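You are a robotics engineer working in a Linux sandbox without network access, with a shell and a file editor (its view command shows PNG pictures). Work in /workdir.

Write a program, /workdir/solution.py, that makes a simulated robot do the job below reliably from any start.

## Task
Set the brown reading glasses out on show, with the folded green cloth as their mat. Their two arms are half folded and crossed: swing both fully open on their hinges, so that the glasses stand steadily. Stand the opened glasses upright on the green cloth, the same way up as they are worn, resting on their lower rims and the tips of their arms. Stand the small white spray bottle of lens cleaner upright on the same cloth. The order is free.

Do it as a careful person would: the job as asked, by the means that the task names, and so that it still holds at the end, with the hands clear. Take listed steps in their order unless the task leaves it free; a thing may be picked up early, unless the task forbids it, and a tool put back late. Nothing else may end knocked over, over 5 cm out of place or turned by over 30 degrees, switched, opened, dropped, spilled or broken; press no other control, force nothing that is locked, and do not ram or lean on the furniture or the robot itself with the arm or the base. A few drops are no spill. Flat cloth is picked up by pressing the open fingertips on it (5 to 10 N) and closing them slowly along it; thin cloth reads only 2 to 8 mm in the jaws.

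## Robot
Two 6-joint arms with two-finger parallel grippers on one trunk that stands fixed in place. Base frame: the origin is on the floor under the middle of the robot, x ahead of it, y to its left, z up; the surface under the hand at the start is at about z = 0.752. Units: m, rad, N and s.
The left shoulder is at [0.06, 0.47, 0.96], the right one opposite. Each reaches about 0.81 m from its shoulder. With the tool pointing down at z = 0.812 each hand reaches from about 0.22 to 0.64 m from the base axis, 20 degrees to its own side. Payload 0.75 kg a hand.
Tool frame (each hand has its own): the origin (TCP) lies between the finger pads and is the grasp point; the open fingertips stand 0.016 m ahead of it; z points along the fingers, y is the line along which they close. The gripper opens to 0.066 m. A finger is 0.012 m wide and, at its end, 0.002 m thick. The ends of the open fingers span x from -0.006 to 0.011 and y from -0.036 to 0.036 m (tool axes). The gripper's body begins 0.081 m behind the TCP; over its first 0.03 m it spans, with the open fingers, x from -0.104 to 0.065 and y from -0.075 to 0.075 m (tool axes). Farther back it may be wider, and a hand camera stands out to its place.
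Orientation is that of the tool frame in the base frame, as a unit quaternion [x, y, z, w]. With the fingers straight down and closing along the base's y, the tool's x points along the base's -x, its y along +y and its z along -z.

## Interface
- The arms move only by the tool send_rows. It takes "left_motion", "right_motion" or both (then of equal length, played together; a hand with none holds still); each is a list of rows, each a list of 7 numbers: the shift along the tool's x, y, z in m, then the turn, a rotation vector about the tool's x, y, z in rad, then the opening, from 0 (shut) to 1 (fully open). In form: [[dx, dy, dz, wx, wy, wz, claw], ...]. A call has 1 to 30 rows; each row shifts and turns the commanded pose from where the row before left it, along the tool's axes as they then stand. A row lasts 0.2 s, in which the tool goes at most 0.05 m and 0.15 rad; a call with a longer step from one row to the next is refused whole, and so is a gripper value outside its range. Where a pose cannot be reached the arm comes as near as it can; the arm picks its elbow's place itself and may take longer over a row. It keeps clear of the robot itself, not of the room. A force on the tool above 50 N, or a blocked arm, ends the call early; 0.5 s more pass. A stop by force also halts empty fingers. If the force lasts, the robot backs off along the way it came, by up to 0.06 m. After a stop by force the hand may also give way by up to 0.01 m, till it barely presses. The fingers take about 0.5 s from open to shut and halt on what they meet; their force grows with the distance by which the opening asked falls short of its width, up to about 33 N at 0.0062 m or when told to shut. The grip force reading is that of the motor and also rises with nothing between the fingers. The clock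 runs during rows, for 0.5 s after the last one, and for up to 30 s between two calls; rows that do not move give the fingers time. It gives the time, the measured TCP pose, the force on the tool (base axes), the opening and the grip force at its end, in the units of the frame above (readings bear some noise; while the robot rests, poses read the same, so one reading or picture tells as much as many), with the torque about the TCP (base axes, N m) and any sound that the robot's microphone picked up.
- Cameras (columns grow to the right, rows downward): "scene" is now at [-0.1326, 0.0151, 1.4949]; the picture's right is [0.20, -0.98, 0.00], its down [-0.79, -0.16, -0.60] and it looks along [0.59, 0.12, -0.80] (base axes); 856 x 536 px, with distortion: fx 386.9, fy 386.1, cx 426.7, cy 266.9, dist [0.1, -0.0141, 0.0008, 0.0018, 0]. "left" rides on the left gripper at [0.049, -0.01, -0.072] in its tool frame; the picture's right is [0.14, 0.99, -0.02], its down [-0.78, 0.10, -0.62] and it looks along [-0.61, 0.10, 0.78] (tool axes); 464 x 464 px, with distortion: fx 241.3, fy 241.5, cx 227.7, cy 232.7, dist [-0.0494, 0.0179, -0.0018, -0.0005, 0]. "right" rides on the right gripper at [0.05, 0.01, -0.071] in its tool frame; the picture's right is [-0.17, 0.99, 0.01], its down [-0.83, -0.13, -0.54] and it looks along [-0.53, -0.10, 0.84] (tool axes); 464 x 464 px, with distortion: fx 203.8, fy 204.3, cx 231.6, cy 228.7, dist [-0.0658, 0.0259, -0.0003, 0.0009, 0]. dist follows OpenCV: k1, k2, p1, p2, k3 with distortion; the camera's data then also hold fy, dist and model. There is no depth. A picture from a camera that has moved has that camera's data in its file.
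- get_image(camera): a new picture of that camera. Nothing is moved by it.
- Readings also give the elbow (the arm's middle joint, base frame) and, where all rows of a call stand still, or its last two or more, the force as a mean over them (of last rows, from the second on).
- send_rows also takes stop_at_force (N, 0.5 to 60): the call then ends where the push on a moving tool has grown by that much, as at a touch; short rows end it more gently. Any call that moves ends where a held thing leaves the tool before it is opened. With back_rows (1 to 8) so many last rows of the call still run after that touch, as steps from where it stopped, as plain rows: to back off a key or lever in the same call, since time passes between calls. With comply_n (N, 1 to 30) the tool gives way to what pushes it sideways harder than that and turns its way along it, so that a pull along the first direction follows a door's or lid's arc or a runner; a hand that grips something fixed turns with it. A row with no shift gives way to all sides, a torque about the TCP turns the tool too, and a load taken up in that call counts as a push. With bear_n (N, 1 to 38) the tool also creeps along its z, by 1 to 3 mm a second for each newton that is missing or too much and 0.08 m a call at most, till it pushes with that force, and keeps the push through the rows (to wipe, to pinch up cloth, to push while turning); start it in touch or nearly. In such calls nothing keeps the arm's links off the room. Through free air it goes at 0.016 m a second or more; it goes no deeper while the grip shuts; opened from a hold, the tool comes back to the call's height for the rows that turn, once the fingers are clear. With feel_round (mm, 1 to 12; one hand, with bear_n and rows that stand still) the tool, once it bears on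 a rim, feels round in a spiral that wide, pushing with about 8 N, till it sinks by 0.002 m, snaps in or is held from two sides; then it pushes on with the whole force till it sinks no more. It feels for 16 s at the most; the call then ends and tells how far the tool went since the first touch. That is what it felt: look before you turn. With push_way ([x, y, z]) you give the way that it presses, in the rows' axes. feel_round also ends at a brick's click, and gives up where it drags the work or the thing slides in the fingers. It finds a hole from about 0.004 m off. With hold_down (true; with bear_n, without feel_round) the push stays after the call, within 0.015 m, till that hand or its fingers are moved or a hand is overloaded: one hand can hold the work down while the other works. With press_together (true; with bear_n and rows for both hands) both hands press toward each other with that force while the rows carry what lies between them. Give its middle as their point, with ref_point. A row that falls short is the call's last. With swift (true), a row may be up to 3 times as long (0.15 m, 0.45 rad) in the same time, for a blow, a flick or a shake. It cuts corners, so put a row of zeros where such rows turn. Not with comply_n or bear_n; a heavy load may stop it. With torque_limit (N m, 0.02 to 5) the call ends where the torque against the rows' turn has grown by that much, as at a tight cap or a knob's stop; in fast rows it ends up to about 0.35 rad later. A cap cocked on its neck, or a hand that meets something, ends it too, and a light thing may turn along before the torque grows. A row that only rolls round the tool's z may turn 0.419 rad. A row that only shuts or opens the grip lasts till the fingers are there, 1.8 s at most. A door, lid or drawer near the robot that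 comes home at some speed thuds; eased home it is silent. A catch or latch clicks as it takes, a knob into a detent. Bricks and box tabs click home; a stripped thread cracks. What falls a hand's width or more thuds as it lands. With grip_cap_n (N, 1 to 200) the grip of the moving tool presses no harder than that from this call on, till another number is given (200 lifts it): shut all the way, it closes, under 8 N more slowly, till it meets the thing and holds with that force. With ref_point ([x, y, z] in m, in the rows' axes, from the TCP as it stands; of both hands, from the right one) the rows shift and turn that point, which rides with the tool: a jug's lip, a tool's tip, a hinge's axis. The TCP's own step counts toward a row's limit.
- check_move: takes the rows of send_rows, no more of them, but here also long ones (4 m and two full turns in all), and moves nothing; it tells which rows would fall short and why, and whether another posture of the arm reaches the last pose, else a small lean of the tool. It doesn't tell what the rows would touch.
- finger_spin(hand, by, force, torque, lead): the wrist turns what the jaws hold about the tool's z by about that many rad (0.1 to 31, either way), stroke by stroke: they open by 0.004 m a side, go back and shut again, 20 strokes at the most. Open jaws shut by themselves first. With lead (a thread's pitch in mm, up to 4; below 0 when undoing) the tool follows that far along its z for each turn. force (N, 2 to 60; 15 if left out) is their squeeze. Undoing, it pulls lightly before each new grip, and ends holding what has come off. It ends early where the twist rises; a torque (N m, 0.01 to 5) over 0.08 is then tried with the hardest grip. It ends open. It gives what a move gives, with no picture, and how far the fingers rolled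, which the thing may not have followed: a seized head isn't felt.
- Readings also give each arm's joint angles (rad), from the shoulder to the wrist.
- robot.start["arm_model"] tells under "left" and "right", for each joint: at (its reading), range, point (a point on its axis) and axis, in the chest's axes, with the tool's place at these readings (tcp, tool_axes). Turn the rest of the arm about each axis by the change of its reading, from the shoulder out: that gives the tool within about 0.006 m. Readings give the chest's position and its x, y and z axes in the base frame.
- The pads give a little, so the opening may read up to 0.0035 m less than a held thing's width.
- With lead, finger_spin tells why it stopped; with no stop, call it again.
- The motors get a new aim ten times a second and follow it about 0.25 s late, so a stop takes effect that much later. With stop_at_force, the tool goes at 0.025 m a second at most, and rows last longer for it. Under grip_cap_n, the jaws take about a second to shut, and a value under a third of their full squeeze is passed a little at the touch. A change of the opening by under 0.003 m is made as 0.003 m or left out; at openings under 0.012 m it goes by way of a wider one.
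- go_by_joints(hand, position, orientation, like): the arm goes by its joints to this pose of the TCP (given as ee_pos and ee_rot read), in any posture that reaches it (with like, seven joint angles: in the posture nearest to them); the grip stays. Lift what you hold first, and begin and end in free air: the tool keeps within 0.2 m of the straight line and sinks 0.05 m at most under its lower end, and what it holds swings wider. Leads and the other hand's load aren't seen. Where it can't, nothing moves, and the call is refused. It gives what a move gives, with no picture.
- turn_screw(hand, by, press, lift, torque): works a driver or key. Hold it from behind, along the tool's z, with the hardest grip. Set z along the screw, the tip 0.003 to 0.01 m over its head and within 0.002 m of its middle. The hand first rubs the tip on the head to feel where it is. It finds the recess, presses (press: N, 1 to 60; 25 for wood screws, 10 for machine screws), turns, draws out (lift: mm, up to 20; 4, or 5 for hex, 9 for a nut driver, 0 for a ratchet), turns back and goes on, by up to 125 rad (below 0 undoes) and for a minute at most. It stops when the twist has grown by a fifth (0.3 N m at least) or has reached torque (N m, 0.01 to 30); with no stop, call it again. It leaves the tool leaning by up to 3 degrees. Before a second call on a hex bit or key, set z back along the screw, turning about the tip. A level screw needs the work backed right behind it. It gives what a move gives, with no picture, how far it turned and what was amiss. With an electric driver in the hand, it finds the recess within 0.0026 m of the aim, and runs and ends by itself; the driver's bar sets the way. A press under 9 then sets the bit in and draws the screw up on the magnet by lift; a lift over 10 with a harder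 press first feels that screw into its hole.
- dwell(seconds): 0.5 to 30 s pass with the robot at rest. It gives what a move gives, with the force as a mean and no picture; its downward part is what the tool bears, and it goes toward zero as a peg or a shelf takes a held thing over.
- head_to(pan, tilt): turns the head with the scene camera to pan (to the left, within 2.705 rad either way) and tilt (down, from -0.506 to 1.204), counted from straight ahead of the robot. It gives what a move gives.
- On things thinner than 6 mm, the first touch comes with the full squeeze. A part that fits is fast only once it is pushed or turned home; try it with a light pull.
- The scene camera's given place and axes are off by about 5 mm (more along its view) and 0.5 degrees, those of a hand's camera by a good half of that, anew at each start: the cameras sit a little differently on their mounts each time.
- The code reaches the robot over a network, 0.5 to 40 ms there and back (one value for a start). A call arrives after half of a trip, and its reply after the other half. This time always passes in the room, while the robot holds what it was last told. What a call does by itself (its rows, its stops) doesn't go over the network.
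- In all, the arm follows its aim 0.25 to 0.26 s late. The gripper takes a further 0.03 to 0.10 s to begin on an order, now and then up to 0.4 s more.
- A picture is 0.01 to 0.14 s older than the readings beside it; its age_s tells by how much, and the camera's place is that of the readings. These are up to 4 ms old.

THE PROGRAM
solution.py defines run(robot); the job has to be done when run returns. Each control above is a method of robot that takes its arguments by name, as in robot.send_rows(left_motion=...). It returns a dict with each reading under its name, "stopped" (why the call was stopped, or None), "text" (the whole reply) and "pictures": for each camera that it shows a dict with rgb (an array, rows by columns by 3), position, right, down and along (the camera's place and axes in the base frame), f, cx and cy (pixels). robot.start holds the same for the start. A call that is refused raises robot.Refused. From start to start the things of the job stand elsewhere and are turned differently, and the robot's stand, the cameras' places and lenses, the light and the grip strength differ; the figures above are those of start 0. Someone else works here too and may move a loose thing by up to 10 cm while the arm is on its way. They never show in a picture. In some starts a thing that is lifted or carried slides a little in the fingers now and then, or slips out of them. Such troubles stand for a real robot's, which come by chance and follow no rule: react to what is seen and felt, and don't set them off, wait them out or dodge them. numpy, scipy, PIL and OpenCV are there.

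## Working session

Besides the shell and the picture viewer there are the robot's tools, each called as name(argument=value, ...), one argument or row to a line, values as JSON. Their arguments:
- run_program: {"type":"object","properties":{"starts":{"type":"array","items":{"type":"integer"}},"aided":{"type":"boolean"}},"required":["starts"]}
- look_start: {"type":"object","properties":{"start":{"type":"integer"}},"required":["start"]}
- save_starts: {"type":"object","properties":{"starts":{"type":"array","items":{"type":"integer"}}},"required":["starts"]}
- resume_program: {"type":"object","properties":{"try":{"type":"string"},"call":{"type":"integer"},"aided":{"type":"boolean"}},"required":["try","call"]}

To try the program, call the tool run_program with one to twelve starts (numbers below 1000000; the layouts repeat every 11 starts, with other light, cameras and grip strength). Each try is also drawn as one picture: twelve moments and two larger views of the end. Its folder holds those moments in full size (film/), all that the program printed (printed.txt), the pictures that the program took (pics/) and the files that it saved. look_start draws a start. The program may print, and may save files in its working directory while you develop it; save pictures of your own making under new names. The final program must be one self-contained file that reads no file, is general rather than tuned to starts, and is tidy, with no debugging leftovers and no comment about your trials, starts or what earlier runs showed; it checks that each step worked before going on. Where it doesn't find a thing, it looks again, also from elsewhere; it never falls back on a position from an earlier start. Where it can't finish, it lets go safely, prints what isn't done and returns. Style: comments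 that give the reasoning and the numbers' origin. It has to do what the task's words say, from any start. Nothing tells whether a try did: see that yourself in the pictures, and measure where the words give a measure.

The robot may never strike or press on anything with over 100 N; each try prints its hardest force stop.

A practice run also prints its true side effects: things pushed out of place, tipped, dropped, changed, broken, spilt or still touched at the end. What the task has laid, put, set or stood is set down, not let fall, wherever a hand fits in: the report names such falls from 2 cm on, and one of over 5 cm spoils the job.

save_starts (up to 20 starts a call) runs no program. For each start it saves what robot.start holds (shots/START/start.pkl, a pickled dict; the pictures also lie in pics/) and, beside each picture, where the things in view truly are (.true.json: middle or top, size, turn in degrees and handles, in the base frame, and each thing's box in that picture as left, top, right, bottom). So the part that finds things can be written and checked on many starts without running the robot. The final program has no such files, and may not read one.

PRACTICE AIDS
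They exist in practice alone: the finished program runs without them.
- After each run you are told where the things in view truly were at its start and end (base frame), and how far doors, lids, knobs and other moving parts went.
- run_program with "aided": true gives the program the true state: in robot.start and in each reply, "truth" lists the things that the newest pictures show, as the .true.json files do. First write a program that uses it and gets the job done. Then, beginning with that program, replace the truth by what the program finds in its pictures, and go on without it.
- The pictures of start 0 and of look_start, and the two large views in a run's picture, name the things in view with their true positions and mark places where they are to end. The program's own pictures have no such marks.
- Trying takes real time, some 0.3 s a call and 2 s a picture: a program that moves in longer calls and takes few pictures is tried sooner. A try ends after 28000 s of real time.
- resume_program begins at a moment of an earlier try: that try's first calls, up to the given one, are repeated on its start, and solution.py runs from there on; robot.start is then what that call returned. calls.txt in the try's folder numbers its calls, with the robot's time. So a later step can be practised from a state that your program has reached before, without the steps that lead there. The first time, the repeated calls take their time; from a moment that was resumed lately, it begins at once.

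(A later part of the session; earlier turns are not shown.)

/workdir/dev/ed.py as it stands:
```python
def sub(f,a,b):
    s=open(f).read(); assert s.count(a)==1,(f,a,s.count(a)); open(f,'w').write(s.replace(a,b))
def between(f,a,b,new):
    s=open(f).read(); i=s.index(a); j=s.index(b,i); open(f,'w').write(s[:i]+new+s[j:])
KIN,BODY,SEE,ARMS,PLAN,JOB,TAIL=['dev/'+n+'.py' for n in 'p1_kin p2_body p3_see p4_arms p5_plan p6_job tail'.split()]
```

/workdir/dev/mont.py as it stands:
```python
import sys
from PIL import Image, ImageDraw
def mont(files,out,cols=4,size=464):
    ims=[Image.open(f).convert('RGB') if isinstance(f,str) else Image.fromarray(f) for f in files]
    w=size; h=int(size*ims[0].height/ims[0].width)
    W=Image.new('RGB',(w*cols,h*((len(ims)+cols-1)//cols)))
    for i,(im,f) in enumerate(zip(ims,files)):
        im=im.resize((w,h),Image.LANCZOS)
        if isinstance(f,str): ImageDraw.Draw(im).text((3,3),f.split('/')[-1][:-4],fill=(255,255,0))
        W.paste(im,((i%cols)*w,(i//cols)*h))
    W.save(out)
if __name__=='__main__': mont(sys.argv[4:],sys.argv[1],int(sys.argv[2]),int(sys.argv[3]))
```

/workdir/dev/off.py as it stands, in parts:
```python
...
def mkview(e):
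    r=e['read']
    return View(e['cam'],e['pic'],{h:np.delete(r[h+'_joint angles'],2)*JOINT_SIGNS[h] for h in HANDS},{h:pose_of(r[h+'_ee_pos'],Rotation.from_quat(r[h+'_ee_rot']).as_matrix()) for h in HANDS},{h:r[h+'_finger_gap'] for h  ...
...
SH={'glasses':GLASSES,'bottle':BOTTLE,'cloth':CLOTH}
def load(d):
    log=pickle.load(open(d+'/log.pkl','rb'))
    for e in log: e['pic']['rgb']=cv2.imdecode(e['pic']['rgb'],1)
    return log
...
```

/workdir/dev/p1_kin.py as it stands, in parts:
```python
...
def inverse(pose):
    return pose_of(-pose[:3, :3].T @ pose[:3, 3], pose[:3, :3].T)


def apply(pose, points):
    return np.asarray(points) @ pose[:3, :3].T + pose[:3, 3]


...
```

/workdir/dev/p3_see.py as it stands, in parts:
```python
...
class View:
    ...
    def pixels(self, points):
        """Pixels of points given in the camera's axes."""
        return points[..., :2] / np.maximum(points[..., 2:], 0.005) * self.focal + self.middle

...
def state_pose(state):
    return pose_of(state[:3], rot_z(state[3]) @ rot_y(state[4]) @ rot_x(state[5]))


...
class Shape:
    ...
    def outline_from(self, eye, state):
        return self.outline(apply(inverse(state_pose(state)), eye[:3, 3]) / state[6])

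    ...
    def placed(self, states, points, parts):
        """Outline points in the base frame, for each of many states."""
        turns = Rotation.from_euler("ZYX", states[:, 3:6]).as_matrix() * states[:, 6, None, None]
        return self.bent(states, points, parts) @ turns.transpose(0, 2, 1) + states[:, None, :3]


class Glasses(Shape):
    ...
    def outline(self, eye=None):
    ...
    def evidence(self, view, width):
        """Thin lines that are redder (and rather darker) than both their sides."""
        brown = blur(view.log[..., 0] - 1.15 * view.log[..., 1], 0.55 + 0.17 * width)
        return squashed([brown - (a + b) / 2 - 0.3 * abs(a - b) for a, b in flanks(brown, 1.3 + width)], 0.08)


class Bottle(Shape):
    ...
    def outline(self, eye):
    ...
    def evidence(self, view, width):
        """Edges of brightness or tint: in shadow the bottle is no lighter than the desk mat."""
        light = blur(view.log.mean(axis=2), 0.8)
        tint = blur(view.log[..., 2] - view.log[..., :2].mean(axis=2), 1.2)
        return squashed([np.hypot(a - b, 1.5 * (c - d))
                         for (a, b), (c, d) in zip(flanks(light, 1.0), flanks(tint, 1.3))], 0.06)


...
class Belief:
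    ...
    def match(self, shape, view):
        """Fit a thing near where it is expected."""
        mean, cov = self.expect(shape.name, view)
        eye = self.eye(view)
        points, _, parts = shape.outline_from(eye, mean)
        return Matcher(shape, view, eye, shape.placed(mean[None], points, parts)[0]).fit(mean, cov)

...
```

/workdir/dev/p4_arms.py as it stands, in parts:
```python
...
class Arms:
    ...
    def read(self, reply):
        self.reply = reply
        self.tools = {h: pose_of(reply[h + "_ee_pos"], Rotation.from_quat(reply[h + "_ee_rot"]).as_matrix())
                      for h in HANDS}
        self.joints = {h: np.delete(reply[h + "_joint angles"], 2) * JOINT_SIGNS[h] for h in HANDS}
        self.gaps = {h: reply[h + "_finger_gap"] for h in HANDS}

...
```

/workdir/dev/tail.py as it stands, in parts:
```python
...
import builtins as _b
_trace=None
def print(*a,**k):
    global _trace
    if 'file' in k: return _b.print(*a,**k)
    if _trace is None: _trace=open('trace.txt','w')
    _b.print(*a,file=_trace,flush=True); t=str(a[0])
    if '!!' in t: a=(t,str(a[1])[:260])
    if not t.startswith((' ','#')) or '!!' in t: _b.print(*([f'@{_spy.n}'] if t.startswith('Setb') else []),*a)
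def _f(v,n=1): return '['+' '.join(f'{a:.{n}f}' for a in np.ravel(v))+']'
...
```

```bash
cd /workdir && python3 - <<'E'
exec(open('dev/ed.py').read())
sub(TAIL,"""    if not t.startswith((' ','#'))""","""    if t.startswith('Setb'):
        _sb.append(1)
        if len(_sb)>5: return
    if not t.startswith((' ','#'))""")
sub(TAIL,"_trace=None\n","_trace=None; _sb=[]\n")
E
cat > dev/t.py <<'E'
import sys,re
d,a,b=sys.argv[1],int(sys.argv[2]),int(sys.argv[3]); n=0; out=[]
for l in open(f'runs/{d}/trace.txt'):
    m=re.match(r'\s*#(\d+)',l)
    if m: n=int(m.group(1))
    if a<=n<=b:
        l=re.sub(r' gaps \[(.*?)\]',lambda m:' g'+min(m.group(1).split(),key=float),l.rstrip()).replace(' L1.00','').replace('glasses','gl')
        if l.startswith('      ok'): out[-1]+=' ok'+l[8:]
        elif len(sys.argv)>4 or not l.startswith(('   cloth','   push')): out.append(l.strip())
print('\n'.join(o[:215] for o in out))
E
python3 dev/t.py 018_start100 30 140 | cut -c1-200; grep -E '^(5[5-9]|6[0-9]|7[0-9]|8[0-7]) ' runs/018_start100/moves.txt | sed -E 's/\] \[[^]]*\] F/] F/' | cut -c1-120
```

```text
#30 l:gl sup 0.59 seen 0.62 sur 4.8 [0.64 0.63 0.41] g3.0 ok [453 -97 814 67 10 -9 142 35 42] err [0.8 -9.0 -13.4 -3.7 9.4 -11.2 -0.7 3.2 -8.7] fold [31.6 50.4]
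#32 l:gl sup 0.44 seen 0.44 sur 3.4 [0.42 0.72 0.11] g0.0 ok [455 -96 815 68 7 -9 141 35 42] err [1.2 -7.1 -10.3 -3.3 5.8 -9.3 -1.2 3.6 -8.6] fold [31.1 50.4]
#42 l:gl sup 0.54 seen 0.78 sur 4.4 [0.41 0.61 0.56] g3.0 ok [451 -96 821 65 19 -4 141 34 47] err [0.8 -1.2 -9.1 -7.4 1.2 -6.8 -2.4 7.1 -5.8] fold [26.6 52.6]
#42 t=88 open_arm 1 right
#45 l:gl sup 0.47 seen 0.65 sur 2.2 [0.33 0.57 0.43] g3.0 ok [450 -59 847 76 4 1 141 33 47] err [-1.6 1.0 -3.8 -6.0 6.3 -3.5 -2.3 6.3 -5.5] fold [26.6 52.7]
#47 l:gl sup 0.43 seen 0.41 sur 3.0 [0.54 0.48 0.13] g0.0 ok [450 -55 853 77 2 2 141 32 48] err [-1.5 6.0 2.4 -4.6 3.6 -2.3 -2.6 5.1 -4.2] fold [26.6 52.7]
#57 l:gl sup 0.59 seen 0.53 sur 2.4 [0.55 0.62 0.45] g3.0 ok [452 -55 855 81 -1 1 141 12 49] err [-3.3 3.1 7.6 -1.7 3.0 0.3 -1.3 1.5 -1.3] fold [10.1 50.2]
#57 t=112 set_aside gl right
#61 l:gl sup 0.65 seen 0.59 sur 2.5 [0.76 0.63 0.47] g3.0 ok [451 -51 861 81 -2 1 141 12 49] err [-5.1 7.1 12.6 -1.5 2.7 0.5 -1.3 1.6 -1.3] fold [10.2 50.1]
#61 t=124 put_down gl right
Setback: the gl could not be lowered
#65 t=129 free_hands
#67 l:gl sup 0.67 seen 0.58 sur 1.5 [0.74 0.64 0.52] g3.0 ok [453 -54 811 80 3 4 142 12 49] err [-5.9 8.9 15.2 -2.1 2.5 0.6 -1.8 2.1 -1.0] fold [10.2 50.1]
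#67 t=131 set_aside gl right
#71 l:gl sup 0.62 seen 0.58 sur 2.0 [0.60 0.53 0.62] g3.0 ok [349 -7 810 79 -3 -1 142 13 49] err [-8.9 8.1 18.6 0.2 -0.3 0.2 -1.4 -0.5 1.0] fold [13.1 47.9]
#71 t=143 put_down gl right
#77 t=149 let_go gl right
#79 !! ['stopped in row 4 (right hand): the held thing left the tool; the commanded pose is now the measured one']
Setback: the right hand was stopped: stopped in row 4 (right hand): the held thing left the tool; the commanded pose is now the measured one
#79 t=151 free_hands
#80 t=153 find gl
#83 search gl left ['0.55/0.36@[0.42 0.06]', '0.52/0.34@[0.43 0.06]', '0.45/0.29@[0.41 0.10]']
#86 search gl scene ['0.65/0.45@[0.64 -0.14]', '0.61/0.45@[0.61 -0.24]', '0.60/0.43@[0.66 -0.15]'] ok [634 -138 794 -15 -0 0 142 47 95] err [272.8 312.7 -313.7 147.4 -55.7 -4.6 -1.3 47.4 49.0] fold [-
#87 !! ['heard: thud']
#88 r:gl sup 0.24 seen 0.81 sur 3.4 [0.15 0.16 0.48] g65.7
#90 r:gl sup 0.24 seen 1.00 sur 4.2 [0.12 0.19 0.49] g65.7 ok [608 -236 794 164 0 0 142 13 96] err [183.1 80.2 2.7 98.0 1.2 0.5 -1.7 10.4 21.8] fold [2.5 73.8]
#92 r:gl sup 0.18 seen 0.88 sur 2.2 [0.26 0.05 0.16] g65.7
#94 r:gl sup 0.13 seen 1.00 sur 2.5 [0.06 0.02 0.37] g65.7 ok [634 -244 794 162 0 -0 142 14 94] err [209.0 72.4 2.7 96.1 1.2 0.4 -1.7 11.7 20.2] fold [2.5 73.8]
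#96 r:gl sup 0.14 seen 1.00 sur 2.2 [0.07 0.01 0.39] g65.7
#98 r:gl sup 0.16 seen 1.00 sur 2.0 [0.26 0.02 0.08] g65.7
#101 search gl scene ['0.60/0.33@[0.40 0.16]', '0.60/0.36@[0.42 -0.32]', '0.56/0.39@[0.64 -0.14]'] ok [394 156 800 11 1 0 142 -3 97] err [-31.6 472.3 8.7 -54.6 2.1 0.7 -1.7 -5.7 23.1] fold [2.5 73.8]
#103 l:gl sup 0.22 seen 1.00 sur 3.9 [0.14 0.54 0.02] g65.7
#105 l:gl sup 0.16 seen 0.88 sur 3.3 [0.06 0.66 0.07] g65.7 ok [423 -319 794 64 -0 0 142 26 72] err [-1.8 -2.6 2.7 -1.9 1.1 0.5 -1.6 23.1 -1.3] fold [2.5 73.8]
#108 r:gl sup 0.48 seen 1.00 sur 1.8 [0.63 0.09 0.53] g65.7
#110 r:gl sup 0.38 seen 0.96 sur 1.5 [0.44 0.09 0.53] g65.7 ok [638 -140 794 -17 -0 0 142 12 95] err [212.6 176.1 2.5 -82.7 1.1 0.6 -1.6 9.8 21.6] fold [2.5 73.8]
#112 r:gl sup 0.12 seen 0.78 sur 1.4 [0.08 0.05 0.26] g65.7
#114 r:gl sup 0.16 seen 1.00 sur 2.7 [0.06 0.03 0.45] g65.7
#117 search gl left ['0.73/0.53@[0.43 0.22]', '0.59/0.44@[0.42 0.08]', '0.54/0.36@[0.42 0.22]'] ok [427 223 790 94 -4 -12 141 -2 90] err [2.0 539.4 -1.3 27.4 -3.3 -11.2 -2.0 -4.3 16.6] fold [2.5 73.8]
#119 l:gl sup 0.47 seen 0.97 sur 2.4 [0.36 0.49 0.61] g65.7 ok [425 225 792 94 -6 -12 141 -1 91] err [-0.7 541.5 0.5 28.3 -4.4 -11.9 -1.9 -3.5 16.7] fold [2.5 73.8]
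#119 t=237 pick_up gl 2
grasp left z [0.59 0.00 -0.81] x [0.81 0.00 0.59]
#121 l:gl sup 0.27 seen 0.84 sur 3.3 [0.08 0.34 0.58] g65.7
#123 l:gl sup 0.50 seen 0.88 sur 1.7 [0.39 0.51 0.65] g65.7 ok [427 225 791 94 -5 -13 141 -1 91] err [1.3 542.0 0.3 28.1 -4.2 -12.2 -1.9 -3.3 16.8] fold [2.5 73.8]
#125 l:gl sup 0.38 seen 0.69 sur 3.6 [0.38 0.00 0.35] g65.7
Setback: the gl: not where expected
#125 t=257 free_hands
#126 t=258 find gl
#128 search gl left ['0.57/0.40@[0.41 0.21]', '0.57/0.39@[0.41 0.21]', '0.55/0.37@[0.40 0.20]'] ok [411 205 790 106 -3 -2 141 -15 103] err [-14.1 522.0 -0.6 40.2 -1.6 -1.3 -2.2 -17.8 29.7] fold [2.5 7
#130 l:gl sup 0.31 seen 0.58 sur 0.9 [0.14 0.32 0.60] g65.7
#132 l:gl sup 0.31 seen 0.82 sur 3.4 [0.09 0.53 0.61] g65.7
#135 search gl scene ['0.63/0.34@[0.40 0.16]', '0.62/0.44@[0.62 -0.24]', '0.61/0.33@[0.39 0.16]'] ok [392 156 799 11 1 1 141 -4 97] err [-33.6 472.6 8.3 -54.8 2.0 1.8 -2.0 -6.6 22.7] fold [2.5 73.8]
#137 l:gl sup 0.21 seen 1.00 sur 3.2 [0.12 0.53 0.03] g65.7
#139 l:gl sup 0.19 seen 0.88 sur 3.2 [0.12 0.67 0.02] g65.7 ok [619 -240 793 163 0 -0 141 -1 95] err [193.8 77.1 2.2 96.9 1.2 0.4 -2.0 -3.8 21.0] fold [2.5 73.8]
55 109.0 left 7 [0.4404, 0.0289, 0.9113] F [17.5, -29.4, -3.9] gap 0.0 25.8 other 0.0034
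56 111.8 left 11 [0.4648, 0.0771, 1.0123] F [-21.5, 12.0, -6.1] gap 0.0657 0.0 other 0.003
58 118.3 left 27 [0.3386, 0.3962, 1.1174] F [13.3, -4.0, 7.1] gap 0.0657 0.1 other 0.003
59 119.2 right 1 [0.5195, -0.0794, 0.8907] F [-7.8, -2.6, 1.4] gap 0.003 14.7 other 0.0657
60 124.3 left 22 [0.4554, 0.0252, 1.014] F [-21.7, 17.7, -8.9] gap 0.0657 0.1 other 0.003
62 125.4 right 1 [0.5211, -0.0852, 0.8827] F [7.3, 3.2, -7.6] gap 0.003 14.8 other 0.0657
63 127.1 right 6 [0.521, -0.0847, 0.843] F [1.3, 0.1, 5.2] gap 0.003 14.4 other 0.0657
64 128.0 right 2 [0.5224, -0.0847, 0.8362] F [-13.8, -8.3, 6.4] gap 0.003 14.5 other 0.0657
65 129.3 right 4 [0.5257, -0.0831, 0.8333] F [-12.5, -7.8, 13.1] gap 0.003 14.6 other 0.0657
66 130.9 left 5 [0.4559, 0.03, 0.9535] F [25.2, -20.9, 3.8] gap 0.0657 0.1 other 0.003
68 136.2 left 21 [0.3346, 0.3982, 1.1254] F [12.9, -4.1, 8.1] gap 0.0657 0.0 other 0.003
69 138.9 right 10 [0.4217, -0.0403, 0.8306] F [12.1, 9.0, -11.0] gap 0.003 15.7 other 0.0657
70 143.2 left 18 [0.3133, 0.041, 0.9752] F [-9.9, 16.3, -4.2] gap 0.0657 0.1 other 0.003
72 144.2 right 1 [0.4302, -0.0357, 0.8335] F [-1.4, -2.5, -7.2] gap 0.003 14.8 other 0.0657
73 144.9 right 1 [0.431, -0.0345, 0.8325] F [-9.5, -11.1, 6.0] gap 0.003 15.5 other 0.0657
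74 145.8 right 2 [0.4308, -0.0349, 0.8286] F [-7.9, -3.8, 7.7] gap 0.003 15.5 other 0.0657
75 146.8 right 2 [0.4323, -0.0354, 0.8283] F [3.0, 4.1, 6.3] gap 0.003 16.5 other 0.0657
76 147.7 right 2 [0.4314, -0.036, 0.8285] F [0.8, 2.2, 7.3] gap 0.003 16.0 other 0.0657
77 149.2 right 5 [0.4343, -0.0346, 0.8276] F [-1.5, 0.1, 17.6] gap 0.003 15.6 other 0.0657
78 149.9 right 1 [0.4344, -0.0346, 0.8276] F [-1.3, 2.3, 17.8] gap 0.003 16.5 other 0.0657
79 151.3 right 4 [0.4323, -0.0373, 0.8183] F [1.1, 0.2, 4.3] gap 0.0 25.5 other 0.0657
80 153.1 right 6 [0.4083, -0.1055, 0.8671] F [10.5, 10.2, -9.2] gap 0.0 25.8 other 0.0657
81 159.2 right 28 [0.3345, -0.396, 1.123] F [0.8, 0.6, -8.6] gap 0.0 25.2 other 0.0657
82 160.8 left 5 [0.3069, 0.0781, 0.9958] F [9.8, -17.1, 2.2] gap 0.0657 0.1 other 0.0
84 165.5 left 16 [0.3407, 0.3961, 1.1189] F [12.8, -4.0, 7.3] gap 0.0657 0.0 other 0.0
87 173.2 right 20 [0.5396, -0.1468, 0.9373] F [-13.0, -11.2, 1.1] gap 0.0661 0.0 other 0.0657
```

```bash
cd /workdir && python3 dev/t.py 018_start100 0 29 all| cut -c1-200; sed -n 14,22p runs/018_start100/moves.txt | sed -E 's/\] \[[^]]*\] F/] F/' | cut -c1-120; cat dev/show.py | head -30; python3 dev/show.py runs/018_start100 3 420 19 21 24 27 30 42
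```

```text
#0 t=0 find cloth
#4 search cloth scene ['1.00/0.70@[0.43 0.21]', '1.00/0.70@[0.43 0.21]', '1.00/0.70@[0.43 0.21]'] ok [382 193 803 -174 0 0 107] err [-8.7 -3.5 12.3 0.3 0.4 0.1 1.8]
#6 l:cloth sup 0.71 seen 0.72 sur 0.8 [0.71] g66.1
#6 l:cloth sup 0.59 seen 0.76 sur 2.6 [0.59] g66.1
#6 l:cloth sup 0.62 seen 0.78 sur 4.6 [0.62] g66.1
#6 l:cloth sup 0.63 seen 0.74 sur 3.5 [0.63] g66.1
#6 l:cloth sup 0.71 seen 0.72 sur 0.8 [0.71] g66.1 ok [386 193 797 -174 0 0 108] err [-4.9 -3.8 6.9 0.4 0.5 0.2 2.1]
#6 t=14 find gl
#9 search gl scene ['0.77/0.44@[0.51 -0.14]', '0.55/0.40@[0.65 -0.16]', '0.55/0.40@[0.66 -0.16]'] ok [505 -141 800 91 0 0 142 34 41] err [-2.0 -1.0 8.9 0.2 0.1 0.9 -2.1 -0.5 -1.2] fold [34.7 41.7]
#11 r:gl sup 0.68 seen 1.00 sur 1.8 [0.74 0.51 0.67] g66.1 ok [501 -137 801 91 -0 -0 142 35 41] err [-5.4 3.1 9.6 0.4 -0.0 0.9 -2.0 0.4 -0.3] fold [34.7 41.7]
#11 t=26 find bottle
#14 search bottle scene ['1.00/0.82@[0.58 0.13]', '1.00/0.83@[0.59 0.13]', '0.99/0.82@[0.59 0.13]'] ok [584 131 802 -171 0 0 108] err [-9.5 1.8 9.9 0.0 0.1 0.1 2.9]
#16 l:bottle sup 0.75 seen 1.00 sur 1.5 [0.65 0.75 0.75] g66.1 ok [588 133 797 -169 0 0 107] err [-5.8 3.7 5.2 0.0 0.2 0.2 2.4]
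#16 t=36 pick_up gl 1
cloth right inf [0.59 -0.06 -0.81] h0.035
push right 0.81 [0.45 -0.09 0.83] 75 z [-0.53 -0.31 -0.79] x [-0.68 -0.39 0.62] 0.57
cloth right inf [0.59 -0.06 -0.81] h0.035
push right 1.09 [0.48 -0.09 0.83] 75 z [-0.61 -0.35 -0.71] x [-0.61 -0.35 0.71] 0.57
cloth right inf [0.31 -0.07 -0.95] h0.035
push right 2.02 [0.48 -0.09 0.83] 75 z [-0.68 -0.39 -0.62] x [-0.53 -0.31 0.79] 0.5
cloth right inf [0.31 -0.07 -0.95] h0.035
push right 2.09 [0.48 -0.09 0.83] 75 z [-0.68 -0.39 -0.62] x [-0.53 -0.31 0.79] 0.5
cloth right inf [0.72 -0.05 -0.69] h0.035
push right 0.85 [0.45 -0.09 0.83] 75 z [-0.53 -0.31 -0.79] x [-0.68 -0.39 0.62] 0.57
grasp right z [0.59 -0.06 -0.81] x [0.81 0.04 0.59]
#19 r:gl sup 0.59 seen 0.88 sur 2.4 [0.51 0.62 0.61] g66.1 ok [502 -139 796 90 -0 -0 143 35 42] err [-5.3 1.1 4.9 0.1 -0.0 0.8 -0.9 0.1 -0.0] fold [34.7 41.7]
#21 r:gl sup 0.71 seen 0.95 sur 0.9 [0.78 0.62 0.52] g66.1 ok [501 -139 796 91 -0 -0 143 35 42] err [-5.4 0.9 5.0 0.1 -0.1 0.9 -0.6 0.2 -0.1] fold [34.7 41.7]
#24 r:gl sup 0.50 seen 0.73 sur 2.4 [0.47 0.60 0.31] g25.8
#27 r:gl sup 0.65 seen 0.34 sur 3.9 [0.73 0.62 0.00] g3.0
#27 t=58 open_arm 1 right
push right 0.83 [0.45 -0.09 0.83] 75 z [-0.53 -0.31 -0.79] x [-0.68 -0.39 0.62] 0.57
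26 58.1 right 2 [0.565, -0.1421, 0.8624] F [-4.1, -0.3, -8.4] gap 0.003 17.2 other 0.0661
28 60.5 right 5 [0.5124, -0.1091, 0.8695] F [17.2, 9.8, -6.6] gap 0.003 17.8 other 0.0661
29 67.1 left 30 [0.4652, 0.0107, 0.9733] F [-21.4, 18.3, -3.7] gap 0.0661 0.1 other 0.003
31 71.1 left 15 [0.4416, -0.0407, 0.8727] F [-0.3, 0.6, 5.3] gap 0.0 26.0 other 0.003
33 72.9 left 2 [0.4473, -0.0602, 0.8586] F [-16.7, 18.1, 7.5] gap 0.0 25.8 other 0.0042
34 74.1 left 2 [0.4484, -0.0592, 0.8571] F [-20.4, 16.2, 6.9] gap 0.0 25.6 other 0.0046
35 75.5 left 2 [0.4503, -0.0597, 0.8575] F [0.0, -4.0, 7.0] gap 0.0 25.8 other 0.0046
36 77.2 left 3 [0.4566, -0.0797, 0.8448] F [-24.9, 22.6, 12.0] gap 0.0 25.4 other 0.0072
37 80.5 left 14 [0.4569, -0.0161, 0.8135] F [13.5, -15.0, -8.2] gap 0.0 26.1 other 0.003
# usage: show.py rundir cols size call numbers...  -> v/a.png (pictures with fitted outlines)
exec(open('dev/off.py').read())
ims=[]; size=int(sys.argv[3])
for e in load(sys.argv[1]):
    if str(e['n']) not in sys.argv[4:]: continue
    v=mkview(e); im=cv2.resize((255*(v.rgb/255.)**.65).astype('uint8'),None,fx=2,fy=2,interpolation=cv2.INTER_CUBIC)
    for name,st,eye in e.get('fits',[]):
        sh=SH[name]; o=sh.outline(apply(inverse(state_pose(st)),eye[:3,3])/st[6])
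        for u in np.clip(v.pixels(apply(inverse(eye),sh.placed(st[None],o[0],o[2])[0])),-9,2000): cv2.circle(im,tuple(int(a) for a in np.round(u*2+.5)),2 if e['cam']!='scene' else 1,(255,255,0),-1)
    if e['cam']=='scene': im=im[180:900,496:1216]
    im=cv2.resize(im,(size,size),interpolation=cv2.INTER_AREA); cv2.putText(im,f"{e['n']}{e['cam'][0]}",(3,14),0,.5,(255,255,255)); ims.append(im)
mont(ims,'v/a.png',int(sys.argv[2]),size)
```

View /workdir/v/a.png

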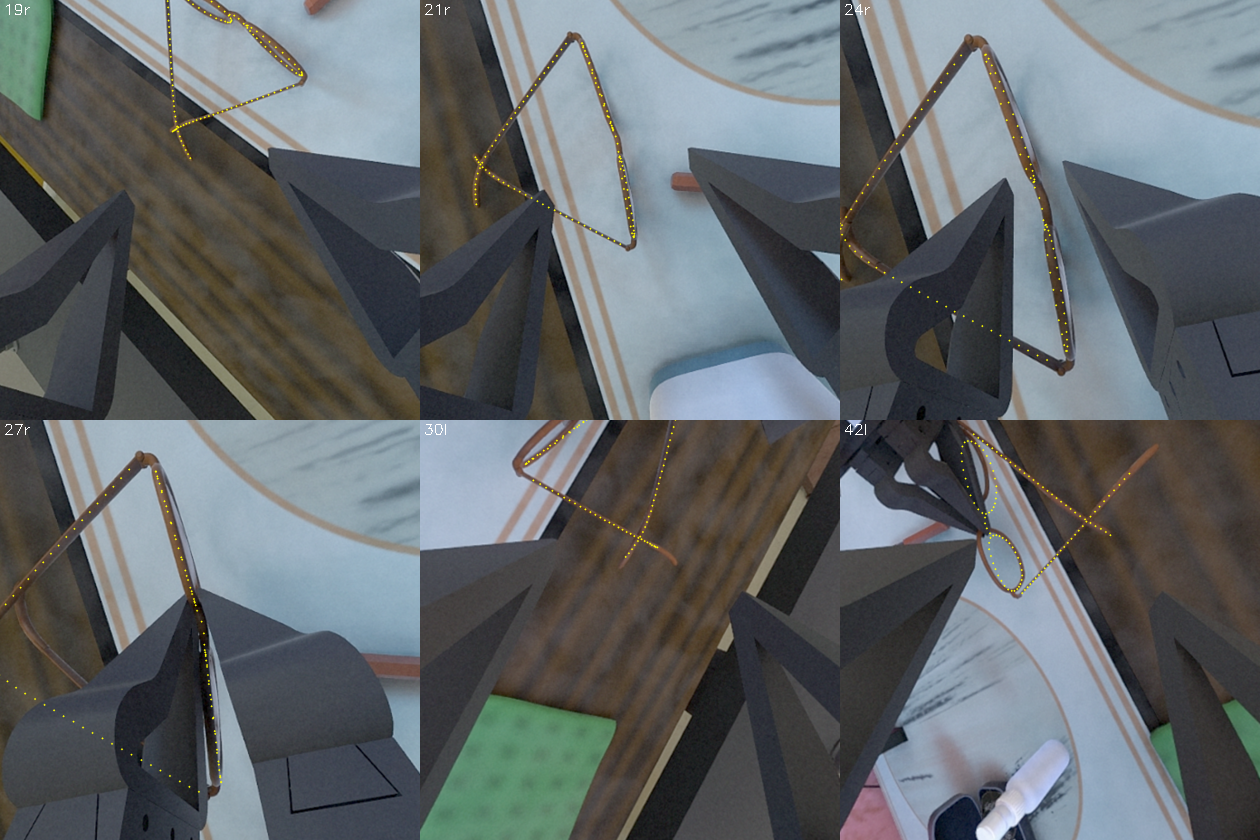

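```bash
cd /workdir && cat dev/tr.py; python3 dev/tr.py runs/018_start100 g 19 60; grep -E '^(2[0-8]) ' runs/018_start100/moves.txt | sed -E 's/\] \[[^]]*\] F/] F/' | cut -c1-120; cat dev/p2_body.py
```

```text
# usage: tr.py rundir thing from to : truth over time
exec(open('dev/off.py').read())
key={'b':'spray bottle','g':'reading glasses','c':'folded cleaning cloth'}[sys.argv[2]]; last=None
for e in pickle.load(open(sys.argv[1]+'/log.pkl','rb')):
    t=e['truth'].get(key)
    if t and int(sys.argv[3])<=e['n']<=int(sys.argv[4]):
        o=[t.get(k) for k in ('centre','yaw','tilt','foot_top_z','top_z') if k in t]
        if o!=last: print(e['n'],e['read']['time_s'],*o)
        last=o
19 48.7 [0.555, -0.14, 0.816] 90.0 2 [0.792, 0.84]
27 58.1 [0.553, -0.14, 0.842] 86.0 3 [0.816, 0.868]
30 67.1 [0.499, -0.104, 0.849] 71.0 1 [0.825, 0.874]
32 71.1 [0.5, -0.104, 0.849] 71.0 1 [0.824, 0.874]
42 88.3 [0.499, -0.104, 0.85] 72.0 18 [0.805, 0.896]
45 94.9 [0.501, -0.068, 0.871] 82.0 3 [0.844, 0.898]
57 111.8 [0.504, -0.066, 0.871] 83.0 5 [0.841, 0.901]
20 51.9 right 11 [0.5612, -0.184, 0.8934] F [-17.1, -6.4, 1.3] gap 0.0661 0.0 other 0.0661
22 53.1 right 2 [0.5626, -0.1711, 0.8739] F [-17.3, -7.3, 3.3] gap 0.0258 0.1 other 0.0661
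23 54.4 right 4 [0.5659, -0.1441, 0.8368] F [-16.9, -9.2, 4.6] gap 0.0258 0.0 other 0.0661
25 57.2 right 8 [0.5673, -0.1433, 0.8363] F [-7.9, -3.9, 3.3] gap 0.003 16.7 other 0.0661
26 58.1 right 2 [0.565, -0.1421, 0.8624] F [-4.1, -0.3, -8.4] gap 0.003 17.2 other 0.0661
28 60.5 right 5 [0.5124, -0.1091, 0.8695] F [17.2, 9.8, -6.6] gap 0.003 17.8 other 0.0661

def finger_corners(gap):
    """Corners of the two wedge-shaped fingers in tool axes, as the hand cameras show them."""
    sections = [(0.017, -0.007, 0.008, 0.003), (-0.055, -0.023, 0.023, 0.033)]  # z, x, x, thickness
    return [np.array([[x, side * (gap / 2 + y), z] for z, low, high, thick in sections
                      for x in (low, high) for y in (0, thick)]) for side in (1, -1)]


def moved_balls(poses, balls):
    """Balls (x, y, z, radius), carried to one or many poses."""
    poses = np.asarray(poses)
    centres = balls[:, :3] @ np.swapaxes(poses[..., :3, :3], -1, -2) + poses[..., None, :3, 3]
    return np.concatenate([centres, np.broadcast_to(balls[:, 3:], centres.shape[:-1] + (1,))], axis=-1)


def hand_balls(poses, gap):
    """Balls that cover a hand: fingers, rail, camera, bracket and wrist."""
    balls = [[0, side * (gap / 2 + y), z, r] for y, z, r in
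             ((0.001, 0.007, 0.009), (0.003, -0.02, 0.017), (0.008, -0.055, 0.026)) for side in (1, -1)]
    balls += [[0, side * y, z, r] for y, z, r in ((0.058, -0.095, 0.025), (0.023, -0.1, 0.033)) for side in (1, -1)]
    balls += [[0.052, 0, -0.085, 0.018], [-0.08, 0, -0.11, 0.034], [-0.045, 0, -0.135, 0.025],
              [0, 0, -0.15, 0.042], [0, 0, -0.2, 0.045]]
    return moved_balls(poses, np.array(balls))


FINGER_BALLS = 6  # the first so many of the balls are the fingers'


def arm_balls(hand, poses, gap):
    """Balls that cover a hand and its forearm."""
    poses = np.asarray(poses)
    q = joints_for(hand, poses)
    waist, fore = q[..., 0], q[..., 1] + q[..., 2]
    along = np.stack([np.cos(waist) * np.sin(fore), np.sin(waist) * np.sin(fore), np.cos(fore), 0 * fore], axis=-1)
    balls = hand_balls(poses, gap)
    return np.concatenate([balls, balls[..., -1:, :] - along[..., None, :] * np.linspace(0.06, FOREARM, 5)[:, None]],
                          axis=-2)


def ball_gap(a, b):
    """The least distance between two sets of balls (or between many pairs of sets)."""
    a, b = a[..., :, None, :], b[..., None, :, :]
    return (np.linalg.norm(a[..., :3] - b[..., :3], axis=-1) - a[..., 3] - b[..., 3]).min(axis=(-1, -2), initial=1.0)
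```

```bash
cd /workdir && s(){ echo "== $1"; python3 dev/t.py 018_start$1 $2 $3 | cut -c1-175; }; s 101 72 95; s 102 21 41; s 107 66 80; s 108 50 66; s 105 46 64
```

```text
== 101
#72 r:gl sup 0.48 seen 0.95 sur 2.3 [0.48 0.26 0.59] g65.5 ok [292 -3 700 -25 -2 2 129 2 1] err [0.8 -1.2 4.4 -0.5 -1.6 2.0 -0.9 1.8 1.1] fold [-0.0 0.0]
#72 r:cloth sup 0.51 seen 0.96 sur 1.3 [0.51] g65.5 ok [294 16 687 -114 0 -0 93] err [1.7 -2.2 4.9 0.7 0.2 -0.1 0.2]
#72 t=159 pick_up gl
grasp left z [0.00 0.00 -1.00] x [-1.00 0.00 -0.00]
#75 l:gl sup 0.52 seen 0.87 sur 2.4 [0.34 0.47 0.79] g65.5 ok [292 -4 698 -25 -1 1 129 2 1] err [1.1 -1.4 2.8 -0.2 -1.0 1.4 -1.1 1.7 0.5] fold [-0.0 0.0]
#77 l:gl sup 0.58 seen 0.88 sur 1.8 [0.45 0.49 0.80] g65.5 ok [292 -3 698 -25 -2 2 129 2 1] err [1.2 -0.6 2.8 -0.1 -1.7 1.7 -1.2 1.5 0.7] fold [-0.0 0.0]
#80 l:gl sup 0.53 seen 0.45 sur 1.4 [0.49 0.57 0.27] g25.7
#83 l:gl sup 0.72 seen 0.14 sur 0.8 [0.72 0.00 0.00] g0.5
#83 t=178 stand_on_cloth gl left
#86 r:gl sup 0.53 seen 0.54 sur 1.4 [0.69 0.31 0.00] g0.5 ok [293 -4 726 -21 2 2 129 1 1] err [0.7 -0.4 3.9 1.4 -0.0 1.1 -1.3 0.6 -0.3] fold [0.9 1.0]
#89 r:gl sup 0.61 seen 0.35 sur 1.0 [0.39 0.33 0.68] g0.5 ok [293 -5 725 -21 2 2 129 2 1] err [1.1 -0.9 2.8 1.2 0.1 1.0 -1.4 0.7 -0.2] fold [0.9 1.0]
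Setback: the gl: not where expected
#89 t=194 free_hands
#91 r:gl sup 0.51 seen 0.49 sur 1.9 [0.43 0.34 0.62] g0.5 ok [278 5 727 -18 18 8 129 2 1] err [-13.9 9.0 4.5 4.5 15.7 6.8 -0.5 0.6 -0.2] fold [0.9 1.0]
#91 t=195 set_aside gl left
== 102
#21 r:gl sup 0.71 seen 0.93 sur 1.7 [0.67 0.76 0.61] g66.1 ok [622 -240 789 81 0 0 140 42 36] err [-3.4 -0.8 3.7 0.4 0.4 0.5 -1.7 -0.0 0.6] fold [41.8 35.8]
#24 r:gl sup 0.74 seen 0.75 sur 1.7 [0.72 0.76 0.44] g26.0
#27 r:gl sup 0.67 seen 0.47 sur 2.4 [0.75 0.65 0.02] g3.1
#27 t=65 open_arm 2 right
#30 l:gl sup 0.38 seen 0.83 sur 2.2 [0.49 0.24 0.34] g3.1
#32 l:gl sup 0.29 seen 0.65 sur 1.8 [0.37 0.28 0.19] g3.1
Setback: the gl: not where expected
#32 t=80 free_hands
#34 l:gl sup 0.31 seen 0.68 sur 1.5 [0.32 0.35 0.20] g3.1
#36 l:gl sup 0.34 seen 0.82 sur 1.3 [0.57 0.20 0.15] g3.1
#36 t=84 let_go gl right
#40 t=91 find gl
== 107
#69 r:gl sup 0.72 seen 1.00 sur 1.9 [0.63 0.84 0.67] g66.1 ok [396 -62 808 -64 -0 3 130 0 0] err [-2.5 1.1 -7.5 0.1 -0.2 0.9 0.0 0.4 -0.1] fold [0.0 0.2]
#69 r:cloth sup 0.64 seen 0.70 sur 0.7 [0.64] g66.1 ok [409 -46 793 -155 1 0 107] err [-1.1 1.0 -6.3 0.1 0.5 0.0 1.6]
#69 t=142 pick_up bottle
grasp right z [-0.61 -0.35 -0.71] x [0.61 0.35 -0.71]
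#72 r:bottle sup 0.36 seen 1.00 sur 4.4 L0.50 [0.47 0.25 0.31] g66.1
#74 r:bottle sup 0.34 seen 1.00 sur 1.5 L0.00 [0.35 0.32 0.31] g66.1
Setback: the bottle: not where expected
#74 t=158 free_hands
#74 t=158 find bottle
#76 search bottle right ['0.72/0.61@[0.64 -0.09]', '0.71/0.60@[0.64 -0.08]', '0.65/0.52@[0.64 -0.09]'] ok [640 -82 800 -100 -1 0 98] err [-4.3 -14.1 -2.3 0.0 -1.0 0.0 -7.9]
#78 r:bottle sup 0.59 seen 1.00 sur 2.0 L0.37 [0.63 0.54 0.49] g66.1
#80 r:bottle sup 0.58 seen 1.00 sur 6.3 [0.40 0.67 0.64] g66.1
== 108
#54 r:gl sup 0.54 seen 0.65 sur 0.7 [0.67 0.56 0.33] g2.9 ok [332 28 780 150 -3 1 133 1 4] err [-2.0 0.6 1.1 0.2 -1.8 1.1 0.3 0.6 1.6] fold [0.0 2.1]
#54 t=108 open_arm 2 left
#57 r:gl sup 0.56 seen 0.63 sur 0.5 [0.66 0.62 0.36] g2.9 ok [330 25 782 150 1 1 133 1 4] err [-1.2 -0.3 0.1 0.5 -1.3 1.7 0.9 0.5 1.6] fold [-0.0 2.1]
#59 r:gl sup 0.69 seen 0.23 sur 0.6 [0.77 0.00 0.29] g0.0
Setback: the gl: not where expected
#59 t=117 free_hands
#62 r:gl sup 0.54 seen 0.64 sur 0.3 [0.65 0.59 0.33] g2.9 ok [331 24 782 149 2 1 133 0 4] err [-0.3 -1.5 -0.2 0.4 -1.0 2.0 0.9 0.4 1.7] fold [-0.0 2.1]
#62 t=126 set_aside gl left
== 105
#48 r:gl sup 0.35 seen 0.68 sur 2.5 [0.15 0.30 0.51] g3.1
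#50 r:gl sup 0.54 seen 0.94 sur 3.9 [0.48 0.55 0.57] g3.1 ok [514 67 844 118 -3 9 139 35 40] err [-3.8 8.9 3.9 -8.1 -2.7 6.0 -0.8 0.9 -7.5] fold [34.1 47.4]
#52 r:gl sup 0.41 seen 0.86 sur 3.1 [0.47 0.26 0.42] g0.0 ok [516 63 841 120 -1 11 139 35 40] err [-1.8 4.9 0.4 -6.4 -1.2 7.6 -0.1 0.8 -7.4] fold [34.1 47.4]
Setback: the right hand fell short of its aim
#60 t=133 free_hands
#63 r:gl sup 0.34 seen 0.66 sur 3.4 [0.41 0.05 0.44] g3.0
```

```bash
cd /workdir && cat dev/off.py; cat > dev/show.py <<'E'
# usage: show.py cols size run:callno,callno ...  -> v/a.png (pictures with fitted outlines)
exec(open('dev/off.py').read())
ims=[]; size=int(sys.argv[2])
for a in sys.argv[3:]:
  d,ns=a.split(':')
  for e in load('runs/'+d):
    if str(e['n']) not in ns.split(','): continue
    v=mkview(e); im=cv2.resize((255*(v.rgb/255.)**.65).astype('uint8'),None,fx=2,fy=2,interpolation=cv2.INTER_CUBIC)
    for name,st,eye in e.get('fits',[]):
        sh=SH[name]; o=sh.outline(apply(inverse(state_pose(st)),eye[:3,3])/st[6])
        for u in np.clip(v.pixels(apply(inverse(eye),sh.placed(st[None],o[0],o[2])[0])),-9,2000)[::2]: cv2.circle(im,tuple(int(a) for a in np.round(u*2+.5)),2 if e['cam']!='scene' else 1,(255,255,0),-1)
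    if e['cam']=='scene': im=im[180:900,496:1216]
    im=cv2.resize(im,(size,size),interpolation=cv2.INTER_AREA); cv2.putText(im,f"{d[9:]}:{e['n']}{e['cam'][0]}",(3,14),0,.5,(255,255,255)); ims.append(im)
mont(ims,'v/a.png',int(sys.argv[1]),size)
E
python3 dev/show.py 3 420 018_start102:30,32 018_start105:48,52 018_start107:72,74; sed -n 279,335p dev/p3_see.py
```

```text
import sys,pickle,glob,time,os; sys.path.insert(0,'dev')
from mont import mont
for f in ('p1_kin','p2_body','p3_see','p4_arms','p5_plan','p6_job'):
    if os.path.exists(f'dev/{f}.py'): exec(compile(open(f'dev/{f}.py').read(),f'dev/{f}.py','exec'))
np.set_printoptions(precision=1,suppress=True,linewidth=200)
def mkview(e):
    r=e['read']
    return View(e['cam'],e['pic'],{h:np.delete(r[h+'_joint angles'],2)*JOINT_SIGNS[h] for h in HANDS},{h:pose_of(r[h+'_ee_pos'],Rotation.from_quat(r[h+'_ee_rot']).as_matrix()) for h in HANDS},{h:r[h+'_finger_gap'] for h in HANDS})
def true_state(T,name):
    if name=='glasses':
        l,r=T['reading glasses left temple'],T['reading glasses right temple']
        a,b=np.array(l['pivot']),np.array(r['pivot']); D=(np.linalg.norm(a-b)+T['reading glasses']['size'][0]*.954)/2; X=unit(a-b); Z=np.array(l['axis']); Z=unit(Z-X*(Z@X))
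        R=np.c_[X,np.cross(Z,X),Z]@rot_x(1.4*DEG)
        return np.r_[pose_state(pose_of((a+b)/2-R@[0,-.3,.231]*D,R),np.zeros(6)),D,l['now']*DEG,r['now']*DEG]
    if name=='bottle':
        b=T['spray bottle']; return np.r_[b['centre'][:2],b['foot_top_z'][0],0,0,0,b['size'][2]/.083]
    c=T['folded cleaning cloth']; k=np.array(c['corners'])[:,:2]; e1=(k[1]-k[0]+k[2]-k[3])/2; e2=(k[2]-k[1]+k[3]-k[0])/2
    if np.linalg.norm(e1)>np.linalg.norm(e2): e1,e2=e2,e1
    s=(np.linalg.norm(e1)+np.linalg.norm(e2))/(.1486+.167)
    return np.r_[k.mean(0),c['centre'][2]-.01*s,heading(e1),0,0,s]
def fmt(d): 
    d=np.array(d); d[3:6]=wrap(d[3:6]); return np.r_[d[:3]*1e3,d[3:6]/DEG,d[6]*(1e3 if len(d)>7 else 100),d[7:]/DEG]
def overlay(view,eye,items,crop=None,size=360):
    im=(255*(view.rgb/255.)**.7).astype('uint8'); im[view.clear==0]=im[view.clear==0]//2+np.uint8([0,0,60]); Z=3
    im=cv2.resize(im,None,fx=Z,fy=Z,interpolation=cv2.INTER_CUBIC); allp=[]
    for shape,st,col in items:
        o=shape.outline(apply(inverse(state_pose(st)),eye[:3,3])/st[6]); px=view.pixels(apply(inverse(eye),shape.placed(st[None],o[0],o[2])[0])); allp.append(px)
        rad=max(1,int(np.ptp(px,axis=0).max()/70+.5))
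        for u in np.clip(px,-9,2000): cv2.circle(im,tuple(int(a) for a in np.round(u*Z+1)),min(rad,3),col,-1)
    p=np.clip(np.vstack(allp),0,[view.width,view.height])*Z; c=(p.min(0)+p.max(0))/2; h=max(np.ptp(p,axis=0).max()*.62,40) if crop is None else crop*Z
    return cv2.resize(cv2.getRectSubPix(im,(int(2*h),int(2*h)),tuple(map(float,c))),(size,size),interpolation=cv2.INTER_AREA)
SH={'glasses':GLASSES,'bottle':BOTTLE,'cloth':CLOTH}
def load(d):
    log=pickle.load(open(d+'/log.pkl','rb'))
    for e in log: e['pic']['rgb']=cv2.imdecode(e['pic']['rgb'],1)
    return log
def belief_of(e):
    B=Belief(); B.x,B.cov,B.at,B.holder=[a.copy() for a in e['belief']]; return B
def job_of(e):
    class R: pass
    r=R(); r.start=e['read']; r.Refused=Exception
    J=Job(r); J.belief.restore(belief_of(e)); return J
        return squashed([abs(a - b) for a, b in flanks(green, 1.5)], 8)


GLASSES, BOTTLE, CLOTH = Glasses(), Bottle(), Cloth()


# ---------------------------------------------------------------- fitting a shape to a picture

class Fit:
    """A state that explains a picture, and how well it does."""

    def __init__(self, state, free, information, surprise, parts, seen, strength):
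        self.state, self.free, self.information = state, free, information
        self.parts, self.seen, self.strength = parts, seen, strength
        self.likeness = 1.0
        self.surprise = surprise  # standard deviations from what was expected

    def share_seen(self, part=None):
        return self.seen.mean() if part is None else self.seen[self.parts == part].mean()

    def support(self, part=None):
        """Mean evidence (0..1) on the visible outline."""
        chosen = self.seen if part is None else self.seen & (self.parts == part)
        return self.strength[chosen].sum() / (chosen.sum() + 2)

    def is_plain(self, share):
        """Whether this share of the outline is in sight and has evidence, on neither side lacking it."""
        return (self.share_seen() > share and self.support() > 0.38
                and all(self.support(part) > 0.25 for part in (1, 2) if self.seen[self.parts == part].sum() > 15))

    def merit(self):
        """For ranking rivals: how much of the whole outline has clear evidence."""
        return self.likeness * np.where(self.seen, np.minimum(self.strength / 0.55, 1), 0.4).mean()


class Matcher:
    """Lays the outline of one shape on one picture, as seen from the camera pose `eye`."""

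    def __init__(self, shape, view, eye, points):
        """`points` are about where the outline will lie; they tell which breadths of wire to expect."""
        self.shape, self.view, self.eye = shape, view, eye
        points = apply(inverse(eye), points)
        octaves = self.octaves(points[view.clear[view.cells(view.pixels(points))] > 0])
        self.finest, self.broadest = np.percentile(octaves, [10, 95]).round().astype(int) if len(octaves) else (0, 0)
        self.maps = np.array([shape.evidence(view, FINEST_WIRE * 2 ** octave) * view.clear
                              for octave in range(self.finest, self.broadest + 1)])
        self.softened = {}
        self.random = np.random.default_rng(0)

    def octaves(self, points):
        """How often the finest breadth has to be doubled to match a wire at these points in the camera's axes."""
        breadth = self.shape.WIRE * self.view.focal[0] / np.maximum(points[..., 2], 0.02)
        return np.log2(np.maximum(breadth / FINEST_WIRE, 1))

    def soft(self, level):
        """Evidence spread by `level` pixels, less its surroundings so that clutter earns nothing."""
        if level not in self.softened:
```

View /workdir/v/a.png

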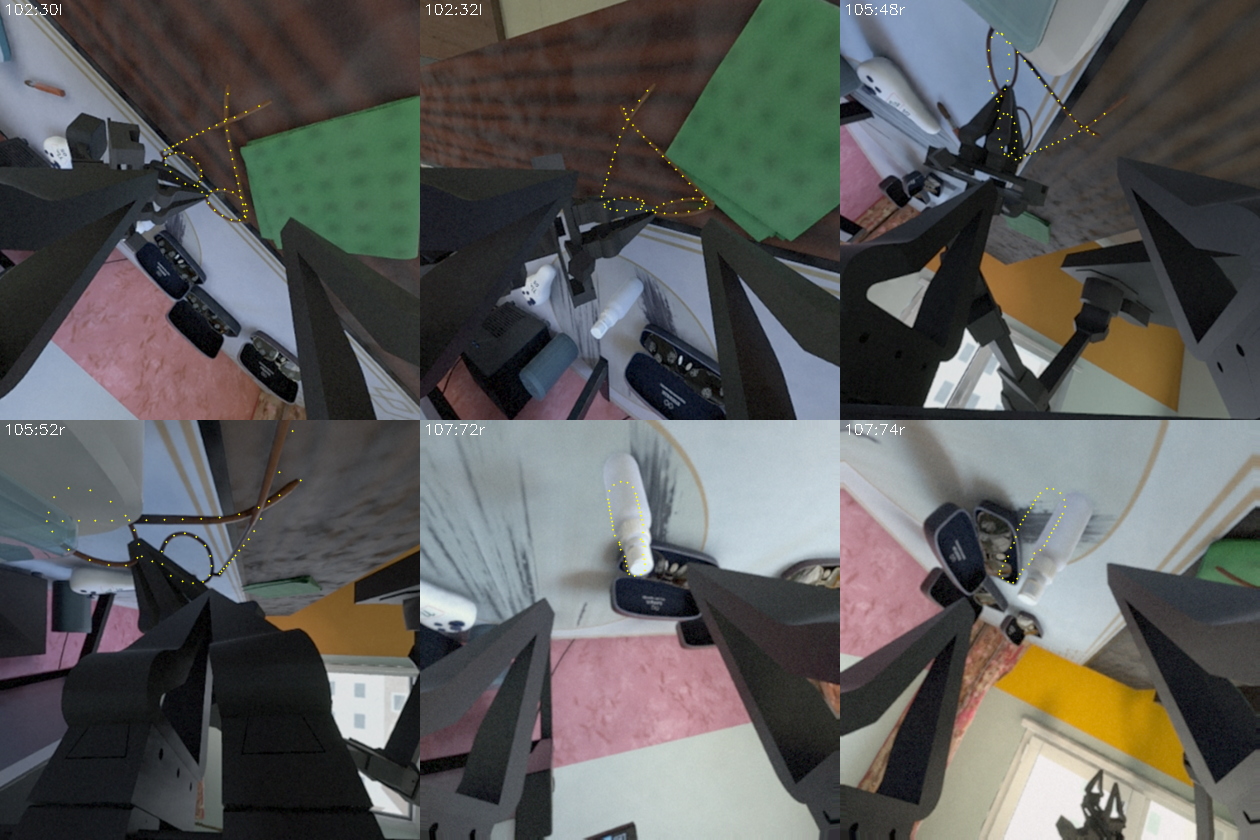

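```bash
cd /workdir && cat > dev/ev.py <<'E'
exec(open('dev/off.py').read())
ims=[]
for a in sys.argv[1:]:
  d,ns=a.split(':')
  for e in load('runs/'+d):
    if str(e['n']) not in ns.split(','): continue
    v=mkview(e); name,st,eye=e['fits'][0]; sh=SH[name]; o=sh.outline_from(eye,st)
    p=v.pixels(apply(inverse(eye),sh.placed(st[None],o[0],o[2])[0])); c=tuple(map(float,np.clip(p.mean(0),90,374)))
    m=sh.evidence(v,2.8).max(0)
    for im in ((255*np.clip(v.rgb/np.percentile(cv2.getRectSubPix(v.rgb,(180,180),c),90),0,1)**.7).astype('uint8'),cv2.cvtColor((m*255).astype('uint8'),cv2.COLOR_GRAY2RGB)):
        ims.append(cv2.resize(cv2.getRectSubPix(im,(180,180),c),(330,330),interpolation=cv2.INTER_CUBIC))
mont(ims,'v/a.png',4,330)
E
python3 dev/ev.py 018_start102:30,32 018_start100:119 018_start107:72
```

```text
(no output)
```

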